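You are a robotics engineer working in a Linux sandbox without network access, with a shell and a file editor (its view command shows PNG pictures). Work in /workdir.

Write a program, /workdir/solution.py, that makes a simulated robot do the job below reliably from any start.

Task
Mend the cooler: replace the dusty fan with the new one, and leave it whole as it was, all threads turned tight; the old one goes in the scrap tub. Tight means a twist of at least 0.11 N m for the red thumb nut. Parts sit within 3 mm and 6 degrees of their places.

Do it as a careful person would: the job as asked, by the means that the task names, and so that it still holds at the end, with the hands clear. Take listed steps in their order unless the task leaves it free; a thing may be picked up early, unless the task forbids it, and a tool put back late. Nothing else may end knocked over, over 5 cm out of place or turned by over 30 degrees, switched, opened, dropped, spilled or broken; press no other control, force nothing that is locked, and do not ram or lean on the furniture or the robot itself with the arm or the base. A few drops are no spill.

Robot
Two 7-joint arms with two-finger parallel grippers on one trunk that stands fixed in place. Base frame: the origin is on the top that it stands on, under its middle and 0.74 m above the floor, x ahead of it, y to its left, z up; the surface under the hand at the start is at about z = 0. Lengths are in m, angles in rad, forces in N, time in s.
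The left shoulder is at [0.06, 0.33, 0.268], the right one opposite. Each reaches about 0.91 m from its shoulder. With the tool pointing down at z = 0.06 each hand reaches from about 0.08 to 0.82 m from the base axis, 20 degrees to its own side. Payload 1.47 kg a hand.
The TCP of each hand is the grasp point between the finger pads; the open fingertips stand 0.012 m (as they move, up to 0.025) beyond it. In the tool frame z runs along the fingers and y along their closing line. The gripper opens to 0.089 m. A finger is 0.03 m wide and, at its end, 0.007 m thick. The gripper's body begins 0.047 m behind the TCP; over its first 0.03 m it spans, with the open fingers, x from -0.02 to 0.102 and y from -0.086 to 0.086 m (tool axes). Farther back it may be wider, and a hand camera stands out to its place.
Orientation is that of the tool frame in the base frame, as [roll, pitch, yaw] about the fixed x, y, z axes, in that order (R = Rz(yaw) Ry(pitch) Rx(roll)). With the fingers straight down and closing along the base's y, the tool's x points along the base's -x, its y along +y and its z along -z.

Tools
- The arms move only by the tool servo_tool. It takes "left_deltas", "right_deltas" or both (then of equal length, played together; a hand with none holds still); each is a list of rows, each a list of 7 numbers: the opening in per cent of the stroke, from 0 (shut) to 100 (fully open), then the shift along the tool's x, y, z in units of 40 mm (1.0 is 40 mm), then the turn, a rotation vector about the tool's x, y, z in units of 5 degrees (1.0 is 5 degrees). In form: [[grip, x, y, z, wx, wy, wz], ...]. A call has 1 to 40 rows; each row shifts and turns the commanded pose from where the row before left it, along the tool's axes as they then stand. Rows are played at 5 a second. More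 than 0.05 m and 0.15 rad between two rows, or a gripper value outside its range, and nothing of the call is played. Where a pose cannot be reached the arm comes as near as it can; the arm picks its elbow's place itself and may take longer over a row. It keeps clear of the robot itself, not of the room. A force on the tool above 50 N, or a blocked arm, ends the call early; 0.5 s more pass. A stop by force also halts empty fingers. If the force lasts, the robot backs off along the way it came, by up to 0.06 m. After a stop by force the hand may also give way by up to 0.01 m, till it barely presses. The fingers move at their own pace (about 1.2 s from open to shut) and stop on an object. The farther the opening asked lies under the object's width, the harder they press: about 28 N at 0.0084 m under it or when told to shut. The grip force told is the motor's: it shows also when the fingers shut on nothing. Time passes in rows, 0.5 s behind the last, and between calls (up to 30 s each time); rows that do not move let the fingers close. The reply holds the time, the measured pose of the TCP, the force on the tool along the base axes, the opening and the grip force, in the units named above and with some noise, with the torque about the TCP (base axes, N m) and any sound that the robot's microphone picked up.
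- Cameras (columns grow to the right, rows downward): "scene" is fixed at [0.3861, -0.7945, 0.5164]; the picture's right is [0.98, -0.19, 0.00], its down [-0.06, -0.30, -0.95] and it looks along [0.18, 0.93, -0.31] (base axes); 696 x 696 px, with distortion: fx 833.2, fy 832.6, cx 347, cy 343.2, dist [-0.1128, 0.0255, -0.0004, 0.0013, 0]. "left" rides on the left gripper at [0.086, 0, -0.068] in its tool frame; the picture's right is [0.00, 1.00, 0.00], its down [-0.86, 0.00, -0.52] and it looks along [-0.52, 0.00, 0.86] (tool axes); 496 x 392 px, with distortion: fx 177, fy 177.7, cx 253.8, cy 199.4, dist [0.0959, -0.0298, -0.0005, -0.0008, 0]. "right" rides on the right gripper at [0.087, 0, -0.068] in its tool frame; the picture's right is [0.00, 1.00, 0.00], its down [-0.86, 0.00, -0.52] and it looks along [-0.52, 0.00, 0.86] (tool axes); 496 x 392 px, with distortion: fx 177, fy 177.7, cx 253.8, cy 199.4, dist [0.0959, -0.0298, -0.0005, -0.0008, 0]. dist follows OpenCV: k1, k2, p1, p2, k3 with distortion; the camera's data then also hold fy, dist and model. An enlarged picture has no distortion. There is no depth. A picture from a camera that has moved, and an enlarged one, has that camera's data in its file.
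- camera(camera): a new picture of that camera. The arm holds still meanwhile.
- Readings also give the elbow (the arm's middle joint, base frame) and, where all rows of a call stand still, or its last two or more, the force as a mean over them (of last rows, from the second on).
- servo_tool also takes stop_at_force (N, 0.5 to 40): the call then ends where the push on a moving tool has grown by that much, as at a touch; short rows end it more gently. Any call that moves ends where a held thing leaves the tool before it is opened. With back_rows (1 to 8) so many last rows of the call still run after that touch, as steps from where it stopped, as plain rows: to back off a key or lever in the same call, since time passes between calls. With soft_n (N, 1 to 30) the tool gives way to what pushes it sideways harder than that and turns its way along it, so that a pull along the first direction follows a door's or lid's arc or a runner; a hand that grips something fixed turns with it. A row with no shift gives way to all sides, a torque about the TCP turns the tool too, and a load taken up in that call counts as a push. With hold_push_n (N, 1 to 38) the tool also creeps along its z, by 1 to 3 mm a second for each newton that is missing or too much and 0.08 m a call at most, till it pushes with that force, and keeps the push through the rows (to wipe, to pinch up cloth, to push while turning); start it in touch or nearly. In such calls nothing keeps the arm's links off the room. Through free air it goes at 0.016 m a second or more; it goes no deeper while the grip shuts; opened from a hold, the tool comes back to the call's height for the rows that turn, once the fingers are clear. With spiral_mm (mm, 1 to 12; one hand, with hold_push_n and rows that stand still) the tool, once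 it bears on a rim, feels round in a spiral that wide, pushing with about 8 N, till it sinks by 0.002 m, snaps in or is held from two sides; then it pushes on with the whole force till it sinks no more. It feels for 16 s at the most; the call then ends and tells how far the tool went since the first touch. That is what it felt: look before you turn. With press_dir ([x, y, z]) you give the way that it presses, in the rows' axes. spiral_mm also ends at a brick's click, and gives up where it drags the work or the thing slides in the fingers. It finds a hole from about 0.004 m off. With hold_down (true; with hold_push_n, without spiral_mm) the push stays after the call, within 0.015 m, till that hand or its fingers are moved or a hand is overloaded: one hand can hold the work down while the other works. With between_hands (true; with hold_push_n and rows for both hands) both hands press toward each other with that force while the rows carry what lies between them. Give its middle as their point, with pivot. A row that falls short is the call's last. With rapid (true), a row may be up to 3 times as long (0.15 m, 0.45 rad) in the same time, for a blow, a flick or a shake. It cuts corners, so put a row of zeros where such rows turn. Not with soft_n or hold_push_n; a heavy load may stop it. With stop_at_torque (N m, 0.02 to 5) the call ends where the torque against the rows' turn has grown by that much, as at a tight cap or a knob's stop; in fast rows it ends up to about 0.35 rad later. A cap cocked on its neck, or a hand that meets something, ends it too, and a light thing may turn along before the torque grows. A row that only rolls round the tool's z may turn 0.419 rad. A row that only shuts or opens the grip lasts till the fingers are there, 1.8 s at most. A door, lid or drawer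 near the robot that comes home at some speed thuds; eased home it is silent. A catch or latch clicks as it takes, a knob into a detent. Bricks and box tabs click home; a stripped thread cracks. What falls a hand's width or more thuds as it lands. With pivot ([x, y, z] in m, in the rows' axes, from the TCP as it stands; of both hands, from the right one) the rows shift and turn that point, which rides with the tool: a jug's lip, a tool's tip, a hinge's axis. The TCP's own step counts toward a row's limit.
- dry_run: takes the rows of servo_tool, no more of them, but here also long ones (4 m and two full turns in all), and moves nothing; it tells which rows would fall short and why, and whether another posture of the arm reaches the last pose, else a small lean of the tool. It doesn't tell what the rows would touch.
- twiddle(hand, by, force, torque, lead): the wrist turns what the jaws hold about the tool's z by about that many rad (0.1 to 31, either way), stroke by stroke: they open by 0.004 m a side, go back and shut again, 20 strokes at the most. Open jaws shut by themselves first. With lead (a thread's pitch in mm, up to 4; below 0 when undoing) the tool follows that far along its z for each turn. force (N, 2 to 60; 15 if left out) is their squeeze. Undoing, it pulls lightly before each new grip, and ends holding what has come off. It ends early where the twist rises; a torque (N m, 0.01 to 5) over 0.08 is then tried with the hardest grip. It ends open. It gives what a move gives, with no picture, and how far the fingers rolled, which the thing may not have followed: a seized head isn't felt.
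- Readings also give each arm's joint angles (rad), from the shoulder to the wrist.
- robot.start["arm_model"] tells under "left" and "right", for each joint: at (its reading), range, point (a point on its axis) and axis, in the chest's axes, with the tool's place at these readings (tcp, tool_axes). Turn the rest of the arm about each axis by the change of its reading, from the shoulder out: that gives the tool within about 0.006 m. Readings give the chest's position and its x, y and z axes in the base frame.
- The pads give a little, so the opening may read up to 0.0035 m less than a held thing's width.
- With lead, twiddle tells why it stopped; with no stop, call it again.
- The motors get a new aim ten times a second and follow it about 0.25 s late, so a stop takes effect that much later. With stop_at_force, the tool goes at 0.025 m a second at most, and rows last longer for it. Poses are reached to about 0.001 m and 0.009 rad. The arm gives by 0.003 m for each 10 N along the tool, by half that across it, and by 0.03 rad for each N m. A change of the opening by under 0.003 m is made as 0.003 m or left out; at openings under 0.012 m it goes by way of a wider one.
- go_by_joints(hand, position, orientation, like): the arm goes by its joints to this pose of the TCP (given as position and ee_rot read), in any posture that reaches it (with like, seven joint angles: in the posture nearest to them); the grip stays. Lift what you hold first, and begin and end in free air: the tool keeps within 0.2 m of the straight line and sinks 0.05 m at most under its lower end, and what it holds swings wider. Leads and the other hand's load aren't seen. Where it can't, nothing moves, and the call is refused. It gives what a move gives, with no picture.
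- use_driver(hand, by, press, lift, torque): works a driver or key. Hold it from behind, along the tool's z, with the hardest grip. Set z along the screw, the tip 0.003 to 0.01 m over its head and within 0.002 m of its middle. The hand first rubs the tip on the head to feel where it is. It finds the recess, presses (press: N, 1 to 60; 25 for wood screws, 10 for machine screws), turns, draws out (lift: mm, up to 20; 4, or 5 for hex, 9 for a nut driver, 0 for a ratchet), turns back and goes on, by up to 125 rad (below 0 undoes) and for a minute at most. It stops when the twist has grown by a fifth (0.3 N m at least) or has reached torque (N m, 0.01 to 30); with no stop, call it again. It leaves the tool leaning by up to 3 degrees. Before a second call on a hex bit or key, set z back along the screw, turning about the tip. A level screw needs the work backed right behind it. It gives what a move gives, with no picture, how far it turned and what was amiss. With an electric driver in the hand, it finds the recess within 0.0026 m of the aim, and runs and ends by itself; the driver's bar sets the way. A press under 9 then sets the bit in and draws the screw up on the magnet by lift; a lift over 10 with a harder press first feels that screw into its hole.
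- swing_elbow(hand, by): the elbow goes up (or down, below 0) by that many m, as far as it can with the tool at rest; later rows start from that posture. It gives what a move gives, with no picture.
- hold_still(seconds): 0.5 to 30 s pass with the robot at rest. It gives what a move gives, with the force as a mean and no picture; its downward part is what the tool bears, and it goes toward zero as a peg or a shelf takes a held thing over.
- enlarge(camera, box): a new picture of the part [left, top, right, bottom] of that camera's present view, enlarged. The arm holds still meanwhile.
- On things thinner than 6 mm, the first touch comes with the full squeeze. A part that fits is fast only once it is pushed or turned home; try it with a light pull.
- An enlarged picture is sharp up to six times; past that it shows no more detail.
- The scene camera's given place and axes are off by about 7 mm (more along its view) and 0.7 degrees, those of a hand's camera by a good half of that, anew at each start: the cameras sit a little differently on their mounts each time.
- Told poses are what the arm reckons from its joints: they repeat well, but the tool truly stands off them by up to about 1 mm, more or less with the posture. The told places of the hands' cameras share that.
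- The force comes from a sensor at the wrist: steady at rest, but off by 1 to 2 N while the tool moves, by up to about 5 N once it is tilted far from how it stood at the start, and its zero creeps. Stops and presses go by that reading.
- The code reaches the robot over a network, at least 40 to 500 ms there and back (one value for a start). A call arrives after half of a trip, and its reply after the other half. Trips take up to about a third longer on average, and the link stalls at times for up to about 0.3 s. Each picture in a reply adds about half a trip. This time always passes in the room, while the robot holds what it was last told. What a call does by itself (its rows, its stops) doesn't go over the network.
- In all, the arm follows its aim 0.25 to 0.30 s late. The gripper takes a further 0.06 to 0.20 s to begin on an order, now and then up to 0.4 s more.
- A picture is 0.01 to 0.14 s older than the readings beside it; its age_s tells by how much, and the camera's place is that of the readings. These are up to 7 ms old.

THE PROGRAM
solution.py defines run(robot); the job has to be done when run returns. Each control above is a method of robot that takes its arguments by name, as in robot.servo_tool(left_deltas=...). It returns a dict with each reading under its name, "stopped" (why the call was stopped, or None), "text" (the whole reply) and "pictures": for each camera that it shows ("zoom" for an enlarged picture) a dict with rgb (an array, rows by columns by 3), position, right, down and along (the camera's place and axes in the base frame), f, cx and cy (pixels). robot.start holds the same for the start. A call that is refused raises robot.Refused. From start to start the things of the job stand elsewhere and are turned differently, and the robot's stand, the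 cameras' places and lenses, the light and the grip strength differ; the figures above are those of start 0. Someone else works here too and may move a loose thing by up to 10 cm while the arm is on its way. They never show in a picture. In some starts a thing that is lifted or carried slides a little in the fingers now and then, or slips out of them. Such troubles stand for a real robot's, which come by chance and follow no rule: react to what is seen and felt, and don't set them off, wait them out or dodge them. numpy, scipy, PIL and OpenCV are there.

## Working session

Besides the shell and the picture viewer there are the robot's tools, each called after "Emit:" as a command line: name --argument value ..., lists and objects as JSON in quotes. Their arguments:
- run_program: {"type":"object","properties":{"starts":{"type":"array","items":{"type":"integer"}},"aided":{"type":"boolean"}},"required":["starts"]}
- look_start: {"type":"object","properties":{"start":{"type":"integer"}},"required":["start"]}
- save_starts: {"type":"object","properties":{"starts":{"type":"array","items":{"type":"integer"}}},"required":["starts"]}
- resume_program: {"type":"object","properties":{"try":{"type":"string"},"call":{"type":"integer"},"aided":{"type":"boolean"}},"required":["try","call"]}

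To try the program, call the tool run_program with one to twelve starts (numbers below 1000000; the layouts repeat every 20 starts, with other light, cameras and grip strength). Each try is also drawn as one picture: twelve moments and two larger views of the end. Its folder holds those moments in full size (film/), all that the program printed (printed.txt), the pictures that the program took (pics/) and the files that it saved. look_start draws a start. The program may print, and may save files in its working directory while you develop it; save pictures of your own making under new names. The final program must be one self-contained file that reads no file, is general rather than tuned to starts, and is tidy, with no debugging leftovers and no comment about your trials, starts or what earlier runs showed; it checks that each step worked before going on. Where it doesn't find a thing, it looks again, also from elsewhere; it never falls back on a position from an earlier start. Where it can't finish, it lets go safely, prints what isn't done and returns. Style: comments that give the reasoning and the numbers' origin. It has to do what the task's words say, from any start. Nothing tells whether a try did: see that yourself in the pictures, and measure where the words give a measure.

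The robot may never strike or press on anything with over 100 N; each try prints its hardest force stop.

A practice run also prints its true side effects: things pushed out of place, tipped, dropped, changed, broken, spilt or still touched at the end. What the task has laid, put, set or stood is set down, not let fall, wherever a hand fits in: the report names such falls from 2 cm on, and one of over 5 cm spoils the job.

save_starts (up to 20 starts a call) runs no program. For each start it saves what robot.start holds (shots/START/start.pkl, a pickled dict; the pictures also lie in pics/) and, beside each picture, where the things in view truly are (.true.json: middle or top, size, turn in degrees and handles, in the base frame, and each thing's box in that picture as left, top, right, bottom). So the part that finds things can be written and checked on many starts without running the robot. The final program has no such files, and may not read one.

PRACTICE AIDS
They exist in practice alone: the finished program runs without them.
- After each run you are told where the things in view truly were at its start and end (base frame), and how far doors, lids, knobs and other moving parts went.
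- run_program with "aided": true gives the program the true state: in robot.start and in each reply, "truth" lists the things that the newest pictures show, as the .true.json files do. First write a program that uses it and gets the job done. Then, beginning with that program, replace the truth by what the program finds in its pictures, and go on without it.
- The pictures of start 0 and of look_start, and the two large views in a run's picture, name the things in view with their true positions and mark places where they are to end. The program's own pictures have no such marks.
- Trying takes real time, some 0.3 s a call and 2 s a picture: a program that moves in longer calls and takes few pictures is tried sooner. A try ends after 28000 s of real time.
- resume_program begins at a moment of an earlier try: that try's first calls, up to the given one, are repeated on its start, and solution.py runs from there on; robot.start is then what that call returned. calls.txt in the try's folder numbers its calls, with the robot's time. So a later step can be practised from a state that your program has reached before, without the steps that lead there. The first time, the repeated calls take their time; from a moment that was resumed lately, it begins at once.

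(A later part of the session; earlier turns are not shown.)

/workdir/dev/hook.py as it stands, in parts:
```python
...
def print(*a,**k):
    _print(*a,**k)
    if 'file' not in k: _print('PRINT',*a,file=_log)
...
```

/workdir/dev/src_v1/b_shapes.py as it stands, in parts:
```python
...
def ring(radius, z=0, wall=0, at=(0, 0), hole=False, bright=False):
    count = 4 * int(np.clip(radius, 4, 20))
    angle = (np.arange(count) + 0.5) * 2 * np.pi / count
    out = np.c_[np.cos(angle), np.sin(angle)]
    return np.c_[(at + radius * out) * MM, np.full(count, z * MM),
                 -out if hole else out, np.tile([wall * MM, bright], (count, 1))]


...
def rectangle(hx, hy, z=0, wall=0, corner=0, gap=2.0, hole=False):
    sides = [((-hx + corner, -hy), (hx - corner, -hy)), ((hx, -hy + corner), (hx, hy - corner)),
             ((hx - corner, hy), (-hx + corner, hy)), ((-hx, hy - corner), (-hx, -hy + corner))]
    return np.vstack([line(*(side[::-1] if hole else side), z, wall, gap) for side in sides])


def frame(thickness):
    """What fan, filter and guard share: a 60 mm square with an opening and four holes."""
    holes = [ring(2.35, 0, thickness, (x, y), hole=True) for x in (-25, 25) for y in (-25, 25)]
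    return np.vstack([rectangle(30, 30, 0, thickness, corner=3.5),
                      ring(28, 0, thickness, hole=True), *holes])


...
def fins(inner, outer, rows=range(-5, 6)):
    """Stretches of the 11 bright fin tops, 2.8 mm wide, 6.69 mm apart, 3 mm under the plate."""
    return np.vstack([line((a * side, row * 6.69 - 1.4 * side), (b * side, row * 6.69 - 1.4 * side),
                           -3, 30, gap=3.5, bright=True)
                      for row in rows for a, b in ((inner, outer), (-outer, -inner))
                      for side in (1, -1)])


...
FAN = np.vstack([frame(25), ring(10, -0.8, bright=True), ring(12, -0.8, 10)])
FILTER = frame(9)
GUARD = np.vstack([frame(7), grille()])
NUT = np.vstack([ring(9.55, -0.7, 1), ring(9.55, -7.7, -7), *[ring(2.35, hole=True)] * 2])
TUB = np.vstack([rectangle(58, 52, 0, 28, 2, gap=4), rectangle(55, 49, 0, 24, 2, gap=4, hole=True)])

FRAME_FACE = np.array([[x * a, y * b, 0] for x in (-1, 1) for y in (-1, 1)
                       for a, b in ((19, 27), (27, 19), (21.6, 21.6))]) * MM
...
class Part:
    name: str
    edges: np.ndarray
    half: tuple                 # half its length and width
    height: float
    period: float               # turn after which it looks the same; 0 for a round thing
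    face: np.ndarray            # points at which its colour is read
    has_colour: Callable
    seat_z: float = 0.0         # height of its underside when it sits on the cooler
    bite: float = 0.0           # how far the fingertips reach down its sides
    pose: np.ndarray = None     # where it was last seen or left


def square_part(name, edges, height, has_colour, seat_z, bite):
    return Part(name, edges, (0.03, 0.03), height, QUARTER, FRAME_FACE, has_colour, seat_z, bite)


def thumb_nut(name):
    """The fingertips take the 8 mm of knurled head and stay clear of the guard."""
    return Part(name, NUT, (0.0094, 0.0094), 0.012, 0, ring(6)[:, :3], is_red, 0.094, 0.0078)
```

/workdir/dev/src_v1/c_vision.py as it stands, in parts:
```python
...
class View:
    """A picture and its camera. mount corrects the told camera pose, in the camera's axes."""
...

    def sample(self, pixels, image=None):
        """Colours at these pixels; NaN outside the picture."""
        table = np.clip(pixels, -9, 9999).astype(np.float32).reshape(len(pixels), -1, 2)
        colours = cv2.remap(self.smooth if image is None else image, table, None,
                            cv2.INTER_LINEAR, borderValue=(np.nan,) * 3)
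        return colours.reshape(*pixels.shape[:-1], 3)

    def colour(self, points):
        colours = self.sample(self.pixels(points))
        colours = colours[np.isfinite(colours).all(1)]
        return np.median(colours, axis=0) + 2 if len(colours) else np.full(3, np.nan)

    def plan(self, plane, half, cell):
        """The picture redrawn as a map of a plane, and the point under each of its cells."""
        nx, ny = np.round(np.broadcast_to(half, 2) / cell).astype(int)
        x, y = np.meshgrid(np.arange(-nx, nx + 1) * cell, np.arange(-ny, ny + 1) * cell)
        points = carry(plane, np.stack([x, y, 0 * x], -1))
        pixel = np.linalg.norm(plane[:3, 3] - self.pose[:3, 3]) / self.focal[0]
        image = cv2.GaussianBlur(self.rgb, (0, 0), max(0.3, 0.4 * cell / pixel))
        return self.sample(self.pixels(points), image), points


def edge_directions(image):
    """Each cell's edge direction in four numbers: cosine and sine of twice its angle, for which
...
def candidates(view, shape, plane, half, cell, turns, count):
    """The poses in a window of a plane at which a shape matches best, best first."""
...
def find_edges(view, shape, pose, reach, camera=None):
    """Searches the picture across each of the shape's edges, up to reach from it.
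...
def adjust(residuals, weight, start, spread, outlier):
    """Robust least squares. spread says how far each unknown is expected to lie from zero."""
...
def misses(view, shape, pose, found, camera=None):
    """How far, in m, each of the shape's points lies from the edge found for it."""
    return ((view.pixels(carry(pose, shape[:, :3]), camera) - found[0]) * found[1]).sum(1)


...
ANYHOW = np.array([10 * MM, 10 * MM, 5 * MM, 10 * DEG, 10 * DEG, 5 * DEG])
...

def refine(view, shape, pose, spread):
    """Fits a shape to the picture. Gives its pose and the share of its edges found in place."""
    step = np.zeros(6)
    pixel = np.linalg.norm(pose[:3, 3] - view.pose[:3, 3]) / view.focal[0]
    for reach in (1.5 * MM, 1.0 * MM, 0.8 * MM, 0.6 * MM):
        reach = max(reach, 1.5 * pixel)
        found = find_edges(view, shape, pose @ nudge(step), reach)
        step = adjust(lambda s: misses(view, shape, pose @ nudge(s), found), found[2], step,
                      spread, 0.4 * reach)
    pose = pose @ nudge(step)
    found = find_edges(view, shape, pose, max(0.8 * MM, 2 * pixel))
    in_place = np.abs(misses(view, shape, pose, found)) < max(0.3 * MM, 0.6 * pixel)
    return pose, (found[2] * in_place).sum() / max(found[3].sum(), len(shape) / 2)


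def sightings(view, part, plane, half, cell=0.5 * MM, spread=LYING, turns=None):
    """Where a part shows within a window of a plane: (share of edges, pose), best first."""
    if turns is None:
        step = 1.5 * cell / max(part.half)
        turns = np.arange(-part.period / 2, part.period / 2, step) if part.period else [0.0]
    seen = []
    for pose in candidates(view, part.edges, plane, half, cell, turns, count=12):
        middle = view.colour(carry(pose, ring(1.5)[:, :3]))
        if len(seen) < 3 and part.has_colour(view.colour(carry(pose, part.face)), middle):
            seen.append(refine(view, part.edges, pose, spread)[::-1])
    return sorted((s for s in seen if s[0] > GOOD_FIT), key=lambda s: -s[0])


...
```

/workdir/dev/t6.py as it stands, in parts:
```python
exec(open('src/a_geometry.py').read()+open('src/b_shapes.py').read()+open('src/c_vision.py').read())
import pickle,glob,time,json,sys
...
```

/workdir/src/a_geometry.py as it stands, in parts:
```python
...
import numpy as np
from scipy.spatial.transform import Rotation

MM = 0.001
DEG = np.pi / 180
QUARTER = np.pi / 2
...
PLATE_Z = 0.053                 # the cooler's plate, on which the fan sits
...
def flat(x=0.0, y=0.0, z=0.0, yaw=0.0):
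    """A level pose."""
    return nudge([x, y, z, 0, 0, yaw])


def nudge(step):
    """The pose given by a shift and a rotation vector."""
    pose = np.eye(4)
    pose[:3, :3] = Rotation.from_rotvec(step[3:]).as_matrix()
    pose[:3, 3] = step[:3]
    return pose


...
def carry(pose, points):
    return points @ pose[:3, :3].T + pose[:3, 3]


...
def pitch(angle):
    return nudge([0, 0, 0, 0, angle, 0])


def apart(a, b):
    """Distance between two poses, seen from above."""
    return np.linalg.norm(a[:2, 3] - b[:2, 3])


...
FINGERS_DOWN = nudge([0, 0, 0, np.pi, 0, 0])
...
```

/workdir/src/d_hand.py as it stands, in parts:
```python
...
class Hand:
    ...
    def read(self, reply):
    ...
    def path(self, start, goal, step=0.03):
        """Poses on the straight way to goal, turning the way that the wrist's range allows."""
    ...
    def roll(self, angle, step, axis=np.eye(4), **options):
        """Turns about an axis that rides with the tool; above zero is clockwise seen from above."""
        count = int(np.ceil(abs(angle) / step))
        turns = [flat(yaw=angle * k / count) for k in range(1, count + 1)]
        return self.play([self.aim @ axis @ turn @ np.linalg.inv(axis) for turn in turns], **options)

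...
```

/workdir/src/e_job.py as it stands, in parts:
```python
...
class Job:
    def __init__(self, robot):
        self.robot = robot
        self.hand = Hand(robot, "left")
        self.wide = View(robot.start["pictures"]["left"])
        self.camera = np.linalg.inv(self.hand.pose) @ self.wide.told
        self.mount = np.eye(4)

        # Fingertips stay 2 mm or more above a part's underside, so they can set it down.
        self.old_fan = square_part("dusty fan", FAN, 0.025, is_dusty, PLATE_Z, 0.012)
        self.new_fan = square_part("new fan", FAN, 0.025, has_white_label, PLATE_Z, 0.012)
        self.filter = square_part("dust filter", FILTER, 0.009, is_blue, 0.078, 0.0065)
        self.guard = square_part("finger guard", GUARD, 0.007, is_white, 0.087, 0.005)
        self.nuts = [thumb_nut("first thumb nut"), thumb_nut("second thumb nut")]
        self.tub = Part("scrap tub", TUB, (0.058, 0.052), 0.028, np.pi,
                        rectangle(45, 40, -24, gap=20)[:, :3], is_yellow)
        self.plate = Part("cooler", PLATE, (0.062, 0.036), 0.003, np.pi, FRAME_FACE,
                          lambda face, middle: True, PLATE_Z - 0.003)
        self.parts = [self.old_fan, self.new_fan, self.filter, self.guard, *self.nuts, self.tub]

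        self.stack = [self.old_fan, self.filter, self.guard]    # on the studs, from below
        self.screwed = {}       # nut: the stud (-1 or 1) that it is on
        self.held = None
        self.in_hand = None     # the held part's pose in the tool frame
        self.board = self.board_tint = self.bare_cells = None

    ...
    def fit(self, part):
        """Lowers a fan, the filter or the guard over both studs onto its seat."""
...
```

```bash
cd /workdir && python3 - <<'E'
import sys; sys.path.insert(0,'dev'); from ed import *
sub('src/b_shapes.py',
('''FILTER = frame(9)
''','''FAN_UNDERSIDE = np.vstack([frame(25), ring(12, 0, 10)])
FILTER = frame(9)
'''),
('''TUB = np.vstack''','''NUT_UNDERSIDE = np.vstack([ring(6, -0.3, 4), ring(2.35, hole=True),
                           ring(9.55, -4.7, 1), ring(9.55, -11.3, -7)])
TUB = np.vstack'''),
('''    pose: np.ndarray = None     # where it was last seen or left
''','''    underside: np.ndarray = None    # its edges from below; None if it is alike on both sides
    pose: np.ndarray = None     # where it was last seen or left

    def turned_over(self):
        """The pose of the underside, in the part's frame."""
        return flat(z=-self.height) @ FINGERS_DOWN

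    def solid(self, below):
        """All edges that can show from above or from below, and the pose of that face."""
        edges = self.underside if below and self.underside is not None else self.edges
        if self.period:
            depth = -self.height / MM
            edges = np.vstack([edges, rectangle(30, 30, depth, depth, corner=3.5)])
        return edges, self.turned_over() if below else np.eye(4)
'''),
('''def square_part(name, edges, height, has_colour, seat_z, bite):
    return Part(name, edges, (0.03, 0.03), height, QUARTER, FRAME_FACE, has_colour, seat_z, bite)
''','''def square_part(name, edges, height, *rest):
    return Part(name, edges, (0.03, 0.03), height, QUARTER, FRAME_FACE, *rest)
'''),
('''is_red, 0.094, 0.0078)''','''is_red, 0.094, 0.0078,
                NUT_UNDERSIDE)'''))
sub('src/e_job.py',("is_dusty, PLATE_Z, 0.012)","is_dusty, PLATE_Z, 0.012, FAN_UNDERSIDE)"),("has_white_label, PLATE_Z, 0.012)","has_white_label, PLATE_Z, 0.012,\n                                   FAN_UNDERSIDE)"))
sub('src/c_vision.py',
('''    pose = pose @ nudge(step)
    found = find_edges(view, shape, pose, max(0.8 * MM, 2 * pixel))
    in_place = np.abs(misses(view, shape, pose, found)) < max(0.3 * MM, 0.6 * pixel)
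    return pose, (found[2] * in_place).sum() / max(found[3].sum(), len(shape) / 2)
''','''    return pose @ nudge(step), share_in_place(view, shape, pose @ nudge(step))
'''),
('''def refine(view, shape, pose, spread):
    """Fits a shape to the picture. Gives its pose and the share of its edges found in place."""
    step = np.zeros(6)
    pixel = np.linalg.norm(pose[:3, 3] - view.pose[:3, 3]) / view.focal[0]
''','''def share_in_place(view, shape, pose):
    pixel = view.pixel_size(pose[:3, 3])
    found = find_edges(view, shape, pose, max(0.8 * MM, 2 * pixel))
    in_place = np.abs(misses(view, shape, pose, found)) < max(0.3 * MM, 0.6 * pixel)
    return (found[2] * in_place).sum() / max(found[3].sum(), len(shape) / 2)


def refine(view, shape, pose, spread):
    """Fits a shape to the picture. Gives its pose and the share of its edges found in place."""
    step, pixel = np.zeros(6), view.pixel_size(pose[:3, 3])
'''),
('''        pixel = np.linalg.norm(plane[:3, 3] - self.pose[:3, 3]) / self.focal[0]
        image = cv2.GaussianBlur(self.rgb, (0, 0), max(0.3, 0.4 * cell / pixel))
''','''        blur = max(0.3, 0.4 * cell / self.pixel_size(plane[:3, 3]))
        image = cv2.GaussianBlur(self.rgb, (0, 0), blur)
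'''),
('''    def sample(self, pixels''','''    def pixel_size(self, point):
        return np.linalg.norm(point - self.pose[:3, 3]) / self.focal[0]

    def facing(self, pose):
        """The cosine of the angle under which a face is seen; below zero from behind."""
        sight = self.pose[:3, 3] - pose[:3, 3]
        return sight @ pose[:3, 2] / np.linalg.norm(sight)

    def sample(self, pixels'''))
E
cat > src/c_vision2.py <<'E'


# ---------------------------------------------------------------------------- fallen parts
# A fallen part may lie any way up. Each has a round edge, and a circle can be searched for
# through all places and leanings in several pictures at once; its outline then gives the rest.

def lattice(middle, half, cell):
    axes = [m + np.arange(-round(h / cell), round(h / cell) + 1) * cell for m, h in zip(middle, half)]
    return np.stack(np.meshgrid(*axes, indexing="ij"), -1).astype(np.float32)


def peaks(scores, size, count):
    """The indices of the highest local maxima."""
    found = np.argwhere((scores == maximum_filter(scores, size)) & (scores > 0))
    return [tuple(index) for index in found[np.argsort(-scores[tuple(found.T)])[:count]]]


def red_spots(views, middle, half):
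    """The places in a box that look red in most of the pictures."""
    points = lattice(middle, half, 0.003)
    colours = [view.sample(view.pixels(points)) for view in views]
    votes = sum((colour[..., 0] > 1.8 * colour[..., 1] + 5).astype(float) for colour in colours)
    density = gaussian_filter((votes >= 2) * votes ** 2, 1.5)
    return [points[index] for index in peaks(density, 7, 5) if density[index] > 1.5]


def circles(views, radius, middle, half, cell, count):
    """The poses in a box at which a circle, facing anywhere but down, matches best."""
    reach = int(radius / cell) + 1
    points = lattice(middle, np.add(half, reach * cell), cell)
    fields = []
    for view in views:
        shrink = min(1.0, view.pixel_size(middle) / (0.5 * cell))
        small = cv2.resize(view.rgb, None, fx=shrink, fy=shrink, interpolation=cv2.INTER_AREA)
        pixels = (view.pixels(points) + 0.5) * shrink - 0.5
        fields.append(np.nan_to_num(view.sample(pixels, edge_directions(small)[..., :3])[..., :2]))
    fields = np.moveaxis(np.concatenate(fields, -1), -1, 0).copy()

    size = np.array(points.shape[:3]) - 2 * reach
    best, which, planes = np.zeros(size, np.float32), np.zeros(size, int), []
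    angle = np.arange(24) * 15 * DEG
    outward = np.c_[np.cos(angle), np.sin(angle), 0 * angle]
    step = 2 * cell / radius
    for lean in np.linspace(0, QUARTER, int(QUARTER / step) + 2):
        for azimuth in np.linspace(0, 2 * np.pi, int(2 * np.pi * np.sin(lean) / step) + 1, False):
            plane = flat(*middle, azimuth) @ pitch(lean)
            rim = carry(plane, radius * outward)
            expected = []
            for view in views:
                pixels = view.pixels(rim)
                along = (np.roll(pixels, 1, 0) - np.roll(pixels, -1, 0))[:12] @ [1, 1j]
                twice = -(along / np.abs(along)) ** 2
                # Without its mean, a flat ellipse does not match the cooler's parallel fins.
                twice = (twice - twice.mean()) * np.clip(3 * view.facing(plane) - 0.8, 0, 1)
                expected += [twice.real, twice.imag]
            matches = np.tensordot(np.float32(expected).T, fields, 1)
            corners = np.round((rim - middle) / cell).astype(int) + reach
            score = sum(matches[(k % 12, *map(slice, corner, corner + size))]
                        for k, corner in enumerate(corners))
            score /= np.linalg.norm(expected) + 1
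            which[score > best] = len(planes)
            best = np.maximum(best, score)
            planes.append(plane)
    return [flat(*(points[tuple(np.add(index, reach))] - middle)) @ planes[which[index]]
            for index in peaks(best, 3, count)]


def refine_solid(views, part, pose):
    """Fits a part to all pictures at once. Gives its pose and the share of its edges found in
    place in the two best pictures; in the others it may be hidden."""
    step = np.zeros(6)
    sides = [(view, *part.solid(view.facing(pose @ flat(z=-part.height / 2)) < 0)) for view in views]
    for reach in (3 * MM, 2 * MM, 1.4 * MM, MM):
        finds = [find_edges(view, shape, pose @ nudge(step) @ face, reach) for view, shape, face in sides]

        def residuals(x):
            moved = pose @ nudge(x)
            return np.concatenate([misses(view, shape, moved @ face, found)
                                   for (view, shape, face), found in zip(sides, finds)])

        step = adjust(residuals, np.concatenate([found[2] for found in finds]), step, ANYHOW, 0.3 * reach)
    pose = pose @ nudge(step)
    shares = sorted(share_in_place(view, shape, pose @ face) for view, shape, face in sides)
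    return pose, shares


def fallen_sightings(views, part, middle, half):
    """Where a part shows within a box, lying any way: (share of edges, pose), best first."""
    if part.period:
        rings = circles(views, 0.028, middle, half, 2.5 * MM, 30)
    else:
        rings = [pose for spot in red_spots(views, middle, half)
                 for pose in circles(views, part.half[0], spot, [0.008] * 3, MM, 4)]
    seen = []
    for plane in rings:
        view = max(views, key=lambda view: view.facing(plane))
        for below in (False, True) if part.underside is not None else (False,):
            shape, face = part.solid(below)
            if part.period:
                pose = next(candidates(view, shape, plane, 0.004, MM, np.arange(0, 90, 4) * DEG, 1), None)
            else:
                pose = plane @ flat(z=0.0047 if below else 0.0007)
            if pose is not None:
                pose, shares = refine_solid(views, part, pose @ np.linalg.inv(face))
                seen.append((np.mean(shares[-2:]), pose, shares, below, len(seen)))
    return sorted(seen, key=lambda s: -s[0])
E
sed -i 's/^from scipy.spatial.transform/from scipy.ndimage import gaussian_filter, maximum_filter\nfrom scipy.spatial.transform/' src/a_geometry.py
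cat > dev/l1.py <<'E'
exec(open('/workdir/dev/lib.py').read())
import time
PARTS={'new fan':square_part("new fan", FAN, 0.025, has_white_label, PLATE_Z, 0.012,FAN_UNDERSIDE),'dust filter':square_part("dust filter", FILTER, 0.009, is_blue, 0.078, 0.0065),'finger guard':square_part("finger guard", GUARD, 0.007, is_white, 0.087, 0.005),'thumb nut':thumb_nut('n')}
def load(f):
    d=pickle.load(open(f,'rb')); name=d.get('name',f[:-4].split('_')[-1]); part=[p for k,p in PARTS.items() if k.split()[-1]==name.split()[-1]][0]
    key=name.split()[-1]; tr=[t for t in d['truth'] if key in t['name'] and 'centre' in t and 'dusty' not in t['name']]
    return d,part,[View(p,d['mount']) for p in d['pics']],tr
if __name__=='__main__':
  for f in sys.argv[1:]:
    d,part,V,tr=load(f); t0=time.time()
    S=fallen_sightings(V,part,np.array([*d['centre'][:2],0.06]),[0.11,0.11,0.055])
    print(f[5:],'%.0fs'%(time.time()-t0),[t['tilt'] for t in tr][:2]); out=[]
    for s,pose,sh,below,k in S:
        m=carry(pose,np.array([0,0,-part.height/2]))
        if any(np.linalg.norm(m-o)<0.001 for o in out): continue
        out.append(m); e=min(np.linalg.norm(m-t['centre']) for t in tr)
        print('   %.2f'%s,np.round(sh,2),'#%d'%k,'B' if below else 'T','err %.1f tilt %.0f'%(e*1e3,np.degrees(np.arccos(pose[2,2]))),'' if e<0.003 else m.round(3))
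        if len(out)==3: break
E
python3 dev/l1.py runs/028_start109/drop_*.pkl runs/029_start109/drop_{dust,fing}*.pkl runs/027_start109/edge_*.pkl
```

```text
028_start109/drop_dust_filter.pkl 9s [6]
   0.83 [0.27 0.42 0.46 0.77 0.79 0.88] #0 T err 0.8 tilt 6 
   0.39 [0.21 0.21 0.3  0.34 0.37 0.41] #4 T err 150.2 tilt 7 [0.449 0.464 0.025]
   0.33 [0.17 0.17 0.2  0.21 0.31 0.34] #8 T err 50.5 tilt 31 [0.519 0.362 0.032]
028_start109/drop_finger_guard.pkl 10s [6]
   0.83 [0.44 0.61 0.75 0.78 0.82 0.84] #0 T err 1.5 tilt 6 
   0.28 [0.2  0.23 0.23 0.24 0.28 0.28] #1 T err 16.9 tilt 7 [0.573 0.374 0.017]
   0.21 [0.12 0.13 0.16 0.17 0.2  0.21] #4 T err 105.5 tilt 2 [0.469 0.329 0.047]
028_start109/drop_first_thumb_nut.pkl 1s [0, 0]
   0.78 [0.47 0.67 0.72 0.73 0.83] #0 T err 0.9 tilt 3 
   0.50 [0.26 0.35 0.43 0.45 0.56] #1 B err 2.9 tilt 179 
   0.44 [0.08 0.18 0.19 0.21 0.67] #4 T err 9.9 tilt 12 [0.356 0.254 0.005]
028_start109/drop_new_fan.pkl 10s [173]
   0.40 [0.34 0.39 0.4 ] #1 B err 1.7 tilt 177 
   0.24 [0.18 0.22 0.27] #3 B err 145.8 tilt 176 [0.477 0.322 0.039]
   0.24 [0.19 0.22 0.26] #45 B err 159.7 tilt 89 [0.519 0.32  0.022]
028_start109/drop_second_thumb_nut.pkl 1s [0, 0]
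   0.67 [0.46 0.52 0.62 0.66 0.66 0.68] #0 T err 1.1 tilt 1 
   0.48 [0.24 0.28 0.45 0.45 0.48 0.48] #1 B err 3.0 tilt 178 
   0.43 [0.06 0.06 0.08 0.08 0.4  0.47] #2 T err 16.7 tilt 84 [0.592 0.432 0.008]
029_start109/drop_dust_filter.pkl 10s [25]
   0.86 [0.28 0.73 0.8  0.81 0.86 0.86] #0 T err 0.9 tilt 25 
   0.77 [0.53 0.71 0.73 0.76 0.77 0.78] #1 T err 136.3 tilt 0 [0.355 0.215 0.01 ]
   0.69 [0.25 0.52 0.55 0.6  0.64 0.74] #2 T err 100.2 tilt 0 [0.476 0.322 0.073]
029_start109/drop_finger_guard.pkl 10s [46]
   0.39 [0.15 0.26 0.28 0.28 0.49] #2 T err 3.1 tilt 51 [0.393 0.299 0.03 ]
   0.37 [0.26 0.28 0.29 0.31 0.44] #0 T err 98.1 tilt 0 [0.476 0.322 0.074]
   0.33 [0.19 0.2  0.29 0.29 0.36] #1 T err 118.5 tilt 24 [0.489 0.231 0.03 ]
027_start109/edge_fan.pkl 13s [90]
   0.58 [0.09 0.5  0.56 0.56 0.6 ] #23 B err 0.4 tilt 90 
   0.14 [0.04 0.09 0.1  0.12 0.16] #9 B err 19.5 tilt 151 [0.459 0.128 0.056]
   0.14 [0.06 0.06 0.07 0.09 0.18] #37 B err 44.6 tilt 160 [ 0.472  0.135 -0.005]
027_start109/edge_filter.pkl 8s [90]
   0.74 [0.06 0.57 0.67 0.74 0.75] #2 T err 0.8 tilt 90 
   0.43 [0.15 0.21 0.25 0.25 0.6 ] #0 T err 3.2 tilt 90 [0.555 0.217 0.036]
   0.32 [0.13 0.14 0.16 0.19 0.46] #1 T err 10.2 tilt 90 [0.553 0.221 0.03 ]
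027_start109/edge_guard.pkl 9s [90]
   0.70 [0.26 0.34 0.42 0.68 0.73] #1 T err 0.2 tilt 90 
   0.40 [0.1  0.17 0.19 0.23 0.57] #0 T err 5.1 tilt 89 [0.365 0.146 0.034]
   0.22 [0.08 0.13 0.14 0.15 0.3 ] #10 T err 11.9 tilt 89 [0.362 0.15  0.047]
027_start109/edge_nut.pkl 1s [90, 0]
   0.34 [0.18 0.23 0.28 0.31 0.38] #0 T err 9.4 tilt 47 [0.66 0.33 0.01]
   0.33 [0.18 0.2  0.24 0.32 0.34] #2 T err 13.1 tilt 36 [0.658 0.318 0.008]
   0.32 [0.16 0.21 0.22 0.22 0.42] #7 B err 4.1 tilt 102 [0.655 0.327 0.021]
```

```bash
cd /workdir && python3 - <<'E'
import sys; sys.path.insert(0,'dev'); from ed import *
s=open('src/c_vision2.py').read()
s=s.replace('''def peaks(''','''def leanings(most, step):
    """Turns that lean the z axis every way, up to so far and about step apart."""
    return [flat(yaw=azimuth) @ pitch(lean) for lean in np.linspace(0, most, int(most / step) + 2)
            for azimuth in np.linspace(0, 2 * np.pi, int(2 * np.pi * np.sin(lean) / step) + 1, False)]


def peaks(''')
a=s.index("def circles("); b=s.index("def refine_solid")
s=s[:a]+'''def openings(views, middle, half):
    """The poses in a box at which the round opening of a square part matches best."""
    radius, cell, reach = 0.028, 2.5 * MM, 12
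    points = lattice(middle, np.add(half, reach * cell), cell)
    fields = []
    for view in views:
        shrink = min(1.0, view.pixel_size(middle) / (0.5 * cell))
        small = cv2.resize(view.rgb, None, fx=shrink, fy=shrink, interpolation=cv2.INTER_AREA)
        pixels = (view.pixels(points) + 0.5) * shrink - 0.5
        fields.append(np.nan_to_num(view.sample(pixels, edge_directions(small)[..., :3])[..., :2]))
    fields = np.moveaxis(np.concatenate(fields, -1), -1, 0).copy()

    size = np.array(points.shape[:3]) - 2 * reach
    best, which = np.zeros(size, np.float32), np.zeros(size, int)
    angle = np.arange(24) * 15 * DEG
    circle = radius * np.c_[np.cos(angle), np.sin(angle), 0 * angle]
    turns = leanings(QUARTER, 10 * DEG)
    for number, turn in enumerate(turns):
        plane, expected = flat(*middle) @ turn, []
        for view in views:
            pixels = view.pixels(carry(plane, circle)) @ [1, 1j]
            twice = -np.exp(2j * np.angle(np.roll(pixels, 1) - np.roll(pixels, -1)))[:12]
            # Without its mean, a flat ellipse does not match the cooler's parallel fins.
            twice = (twice - twice.mean()) * np.clip(3 * view.facing(plane) - 0.8, 0, 1)
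            expected += [twice.real, twice.imag]
        matches = np.tensordot(np.float32(expected).T, fields, 1) / (np.linalg.norm(expected) + 1)
        corners = np.round(carry(turn, circle) / cell).astype(int) + reach
        score = sum(matches[(k % 12, *map(slice, corner, corner + size))]
                    for k, corner in enumerate(corners))
        which[score > best] = number
        best = np.maximum(best, score)
    return [flat(*points[tuple(np.add(index, reach))]) @ turns[which[index]]
            for index in peaks(best, 3, 24)]


'''+s[b:s.index("def fallen_sightings")]+'''def fallen_sightings(views, part, middle, half):
    """Where a part shows within a box, lying any way: (share of edges, pose), best first."""
    if part.period:
        starts = []
        for plane in openings(views, middle, half):
            for view in sorted(views, key=lambda view: -view.facing(plane))[:2]:
                for shape, face in [part.solid(False), part.solid(True)][:1 + (part.underside is not None)]:
                    starts += [pose @ np.linalg.inv(face) for pose in
                               candidates(view, shape, plane, 0.004, 1.5 * MM, np.arange(0, 90, 5) * DEG, 1)]
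    else:
        starts = [flat(*spot) @ turn @ flat(z=0.005) for spot in red_spots(views, middle, half)
                  for turn in leanings(np.pi, 35 * DEG)]
    seen = [refine_solid(views, part, pose) for pose in starts]
    for _ in range(2):
        seen = sorted(seen, key=lambda s: -np.mean(s[1][-2:]))[:12]
        seen = [refine_solid(views, part, pose) for pose, _ in seen]
    return sorted([(np.mean(sh[-2:]), p, sh, 0, k) for k, (p, sh) in enumerate(seen)], key=lambda s: -s[0])
'''
open('src/c_vision2.py','w').write(s)
E
python3 dev/l1.py runs/028_start109/drop_{new,fir,sec}*.pkl runs/029_start109/drop_{dust,fing,sec}*.pkl runs/027_start109/edge_*.pkl
```

```text
028_start109/drop_new_fan.pkl 14s [173]
   0.67 [0.63 0.63 0.71] #0 T err 1.4 tilt 172 
   0.24 [0.22 0.23 0.26] #5 T err 145.3 tilt 178 [0.476 0.322 0.04 ]
   0.24 [0.18 0.2  0.28] #4 T err 147.7 tilt 171 [0.482 0.321 0.04 ]
028_start109/drop_first_thumb_nut.pkl 3s [0, 0]
   0.80 [0.43 0.68 0.72 0.74 0.86] #1 T err 0.9 tilt 3 
   0.47 [0.23 0.25 0.36 0.41 0.52] #7 T err 3.1 tilt 139 [0.351 0.252 0.017]
   0.44 [0.11 0.12 0.37 0.41 0.47] #6 T err 2.4 tilt 88 
028_start109/drop_second_thumb_nut.pkl 2s [0, 0]
   0.69 [0.46 0.54 0.68 0.68 0.68 0.69] #0 T err 1.1 tilt 1 
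   0.48 [0.23 0.27 0.44 0.44 0.47 0.5 ] #3 T err 3.0 tilt 178 
   0.48 [0.19 0.24 0.32 0.35 0.4  0.56] #2 T err 2.1 tilt 128 
029_start109/drop_dust_filter.pkl 15s [25]
   0.87 [0.29 0.75 0.78 0.82 0.86 0.87] #0 T err 0.9 tilt 25 
   0.77 [0.53 0.71 0.73 0.75 0.77 0.77] #3 T err 136.3 tilt 0 [0.355 0.215 0.01 ]
   0.69 [0.25 0.52 0.55 0.61 0.64 0.74] #4 T err 100.2 tilt 0 [0.476 0.322 0.073]
029_start109/drop_finger_guard.pkl 17s [46]
   0.51 [0.13 0.23 0.25 0.35 0.67] #0 T err 2.2 tilt 52 
   0.37 [0.26 0.28 0.29 0.31 0.43] #1 T err 98.1 tilt 0 [0.476 0.322 0.074]
   0.36 [0.26 0.28 0.31 0.34 0.38] #2 T err 118.6 tilt 25 [0.489 0.231 0.03 ]
029_start109/drop_second_thumb_nut.pkl 3s [0, 0]
   0.86 [0.52 0.79 0.94] #0 T err 1.2 tilt 2 
   0.51 [0.31 0.49 0.54] #6 T err 188.3 tilt 79 [0.439 0.55  0.042]
   0.51 [0.18 0.48 0.54] #9 T err 2.5 tilt 139 
027_start109/edge_fan.pkl 24s [90]
   0.59 [0.1  0.46 0.57 0.57 0.6 ] #0 T err 0.4 tilt 90 
   0.13 [0.05 0.05 0.06 0.1  0.16] #4 T err 9.9 tilt 160 [0.461 0.136 0.047]
   0.13 [0.06 0.07 0.1  0.12 0.14] #11 T err 19.5 tilt 136 [0.449 0.144 0.024]
027_start109/edge_filter.pkl 16s [90]
   0.74 [0.05 0.56 0.67 0.73 0.74] #0 T err 0.8 tilt 90 
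   0.48 [0.06 0.06 0.11 0.24 0.73] #3 T err 18.4 tilt 81 [0.546 0.226 0.048]
   0.29 [0.04 0.09 0.1  0.16 0.41] #5 T err 22.7 tilt 90 [0.544 0.234 0.038]
027_start109/edge_guard.pkl 14s [90]
   0.70 [0.27 0.34 0.42 0.68 0.73] #0 T err 0.2 tilt 90 
   0.22 [0.08 0.14 0.17 0.17 0.27] #2 T err 3.1 tilt 81 [0.369 0.145 0.04 ]
   0.21 [0.1  0.14 0.15 0.2  0.22] #9 T err 3.9 tilt 83 [0.368 0.146 0.035]
027_start109/edge_nut.pkl 3s [90, 0]
   0.79 [0.45 0.49 0.58 0.77 0.82] #0 T err 1.2 tilt 89 
   0.48 [0.12 0.22 0.28 0.43 0.54] #1 T err 1.8 tilt 93 
   0.40 [0.09 0.16 0.34 0.35 0.46] #2 T err 3.1 tilt 90 [0.656 0.324 0.018]
```

```bash
cd /workdir && python3 - <<'E'
import sys; sys.path.insert(0,'dev'); from ed import *
s=open('src/c_vision2.py').read()
s=s[:s.index("def refine_solid")]+'''def refine_solid(views, part, pose):
    """Fits a part to all pictures at once. Gives the share of its edges found in place, in the
    better half of the pictures as it may be hidden in the others, and its pose."""
    step = np.zeros(6)
    sides = [(view, *part.side(view.facing(part.middle(pose)) < 0)) for view in views]
    for reach in (3 * MM, 2 * MM, 1.4 * MM, MM):
        finds = [find_edges(view, shape, pose @ nudge(step) @ face, reach)
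                 for view, face, shape, _ in sides]

        def residuals(x):
            moved = pose @ nudge(x)
            return np.concatenate([misses(view, shape, moved @ face, found)
                                   for (view, face, shape, _), found in zip(sides, finds)])

        weight = np.concatenate([found[2] for found in finds])
        step = adjust(residuals, weight, step, ANYHOW, 0.3 * reach)
    pose = pose @ nudge(step)
    shares = [share_in_place(view, shape, pose @ face) for view, face, shape, _ in sides]
    clearest = np.argmax([share * view.facing(pose @ face) for share, (view, face, *_) in zip(shares, sides)])
    view, face, _, has_colour = sides[clearest]
    if not has_colour(*view.colours(part, pose @ face)):
        return 0.0, pose
    return np.mean(sorted(shares)[len(views) // 2:]), pose


def find_fallen(views, part, middle, half, others):
    """The pose of a part that lies any way within a box, or None. others are the poses of
    things that could be taken for it."""
    if part.period:
        sides = [part.side(below) for below in ((False, True) if part.underside else (False,))]
        starts = [pose @ np.linalg.inv(face) for plane in openings(views, middle, half)
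                  for view in sorted(views, key=lambda view: -view.facing(plane))[:2]
                  for face, shape, _ in sides
                  for pose in candidates(view, shape, plane, 0.004, 1.5 * MM, np.arange(0, 90, 5) * DEG, 1)]
    else:
        starts = [flat(*spot) @ turn @ flat(z=part.height / 2)
                  for spot in red_spots(views, middle, half) for turn in leanings(np.pi, 35 * DEG)]

    # A fit can lock on to a neighbouring edge, so the best ones are shaken and fitted anew.
    shakes = [nudge(step) for step in np.kron([[1], [-1]], np.diag([0, 0, 0.004, 0.14, 0.14, 0.1])[2:])]
    best = []
    for _ in range(3):
        fits, best = best + [refine_solid(views, part, pose) for pose in starts], []
        for share, pose in sorted(fits, key=lambda fit: -fit[0]):
            upper = pose if pose[2, 2] > 0 else pose @ part.turned_over()
            if (all(distance(upper, other) > 4 * MM for other in others)
                    and all(distance(pose, kept) > 2 * MM for _, kept in best)):
                best.append((share, pose if part.underside else upper))
        starts = [pose @ shake for _, pose in best[:3] for shake in [np.eye(4), *shakes]]
    return best
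'''
open('src/c_vision2.py','w').write(s)
sub('src/b_shapes.py',
('''    underside: np.ndarray = None    # its edges from below; None if it is alike on both sides
''','''    underside: tuple = None     # edges and colour test from below, if it has a wrong way up
'''),
('''FAN_UNDERSIDE = np.vstack([frame(25), ring(12, 0, 10)])
''',''),
('''                NUT_UNDERSIDE)''','''                (NUT_UNDERSIDE, is_red))'''))
cut('src/b_shapes.py','    def turned_over(self)','def square_part','''    def middle(self, pose):
        return pose @ flat(z=-self.height / 2)

    def turned_over(self):
        """The pose of the underside, in the part's frame."""
        return flat(z=-self.height) @ FINGERS_DOWN

    def side(self, below):
        """The pose of its top or its underside, all edges that show from there, and their colour test."""
        edges, has_colour = below and self.underside or (self.edges, self.has_colour)
        if self.period:
            depth = -self.height / MM
            edges = np.vstack([edges, rectangle(30, 30, depth, depth, corner=3.5)])
        return self.turned_over() if below else np.eye(4), edges, has_colour


''')
sub('src/e_job.py',("is_dusty, PLATE_Z, 0.012, FAN_UNDERSIDE)","is_dusty, PLATE_Z, 0.012)"),("                                   FAN_UNDERSIDE)","                                   (frame(25), is_dusty))"))
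sub('src/c_vision.py',
('''    def colour(self, points):
        colours = self.sample(self.pixels(points))
        colours = colours[np.isfinite(colours).all(1)]
        return np.median(colours, axis=0) + 2 if len(colours) else np.full(3, np.nan)
''','''    def colours(self, part, pose):
        """The colours of a part's face and of its middle."""
        for points in (part.face, ring(1.5)[:, :3]):
            colours = self.sample(self.pixels(carry(pose, points)))
            colours = colours[np.isfinite(colours).all(1)]
            yield np.median(colours, axis=0) + 2 if len(colours) else np.full(3, np.nan)
'''),
('''        middle = view.colour(carry(pose, ring(1.5)[:, :3]))
        if len(seen) < 3 and part.has_colour(view.colour(carry(pose, part.face)), middle):
''','''        if len(seen) < 3 and part.has_colour(*view.colours(part, pose)):
'''))
sub('src/a_geometry.py',('''def apart(a, b):''','''def distance(a, b):
    return np.linalg.norm(a[:3, 3] - b[:3, 3])


def apart(a, b):'''))
s=open('dev/l1.py').read()
s=s.replace("0.012,FAN_UNDERSIDE)","0.012,(frame(25),is_dusty))")
s=s[:s.index("    S=fallen")]+'''    others=[p for k,p in d.get('known',{}).items() if p is not None]+[d['plate']]
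    S=find_fallen(V,part,np.array([*d['centre'][:2],0.06]),[0.11,0.11,0.055],others if 'drop' in f else [])
    print(f[5:],'%.0fs'%(time.time()-t0),[t['tilt'] for t in tr][:2],end='')
    for s,pose in S[:2]:
        m=part.middle(pose)[:3,3]; e=min(np.linalg.norm(m-t['centre']) for t in tr)
        print(' | %.2f'%s,'err %.1f tilt %.0f'%(e*1e3,np.degrees(np.arccos(pose[2,2]))),end='')
    print()
'''
open('dev/l1.py','w').write(s)
E
python3 dev/l1.py runs/028_start109/drop_*.pkl runs/029_start109/drop_*.pkl runs/027_start109/edge_*.pkl
```

```text
028_start109/drop_dust_filter.pkl 19s [6] | 0.81 err 0.8 tilt 6 | 0.55 err 3.0 tilt 2
028_start109/drop_finger_guard.pkl 21s [6] | 0.82 err 1.4 tilt 5 | 0.45 err 5.3 tilt 3
028_start109/drop_first_thumb_nut.pkl 4s [0, 0] | 0.75 err 0.9 tilt 3 | 0.45 err 1.1 tilt 40
028_start109/drop_new_fan.pkl 17s [173] | 0.70 err 1.5 tilt 173 | 0.37 err 3.9 tilt 173
028_start109/drop_second_thumb_nut.pkl 3s [0, 0] | 0.71 err 1.1 tilt 1 | 0.49 err 3.0 tilt 177
029_start109/drop_dust_filter.pkl 19s [25] | 0.85 err 0.9 tilt 25 | 0.23 err 23.2 tilt 46
029_start109/drop_finger_guard.pkl 21s [46] | 0.85 err 0.4 tilt 46 | 0.48 err 2.4 tilt 44
029_start109/drop_first_thumb_nut.pkl 6s [0, 0] | 0.79 err 1.2 tilt 2 | 0.51 err 3.1 tilt 174
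029_start109/drop_second_thumb_nut.pkl 3s [0, 0] | 0.87 err 1.2 tilt 2 | 0.53 err 3.2 tilt 164
027_start109/edge_fan.pkl 26s [90] | 0.59 err 0.9 tilt 90 | 0.27 err 3.6 tilt 83
027_start109/edge_filter.pkl 19s [90] | 0.72 err 0.8 tilt 90 | 0.54 err 1.1 tilt 89
027_start109/edge_guard.pkl 24s [90] | 0.61 err 0.2 tilt 90 | 0.61 err 0.2 tilt 90
027_start109/edge_nut.pkl 5s [90, 0] | 0.73 err 1.2 tilt 89 | 0.45 err 5.1 tilt 96
```

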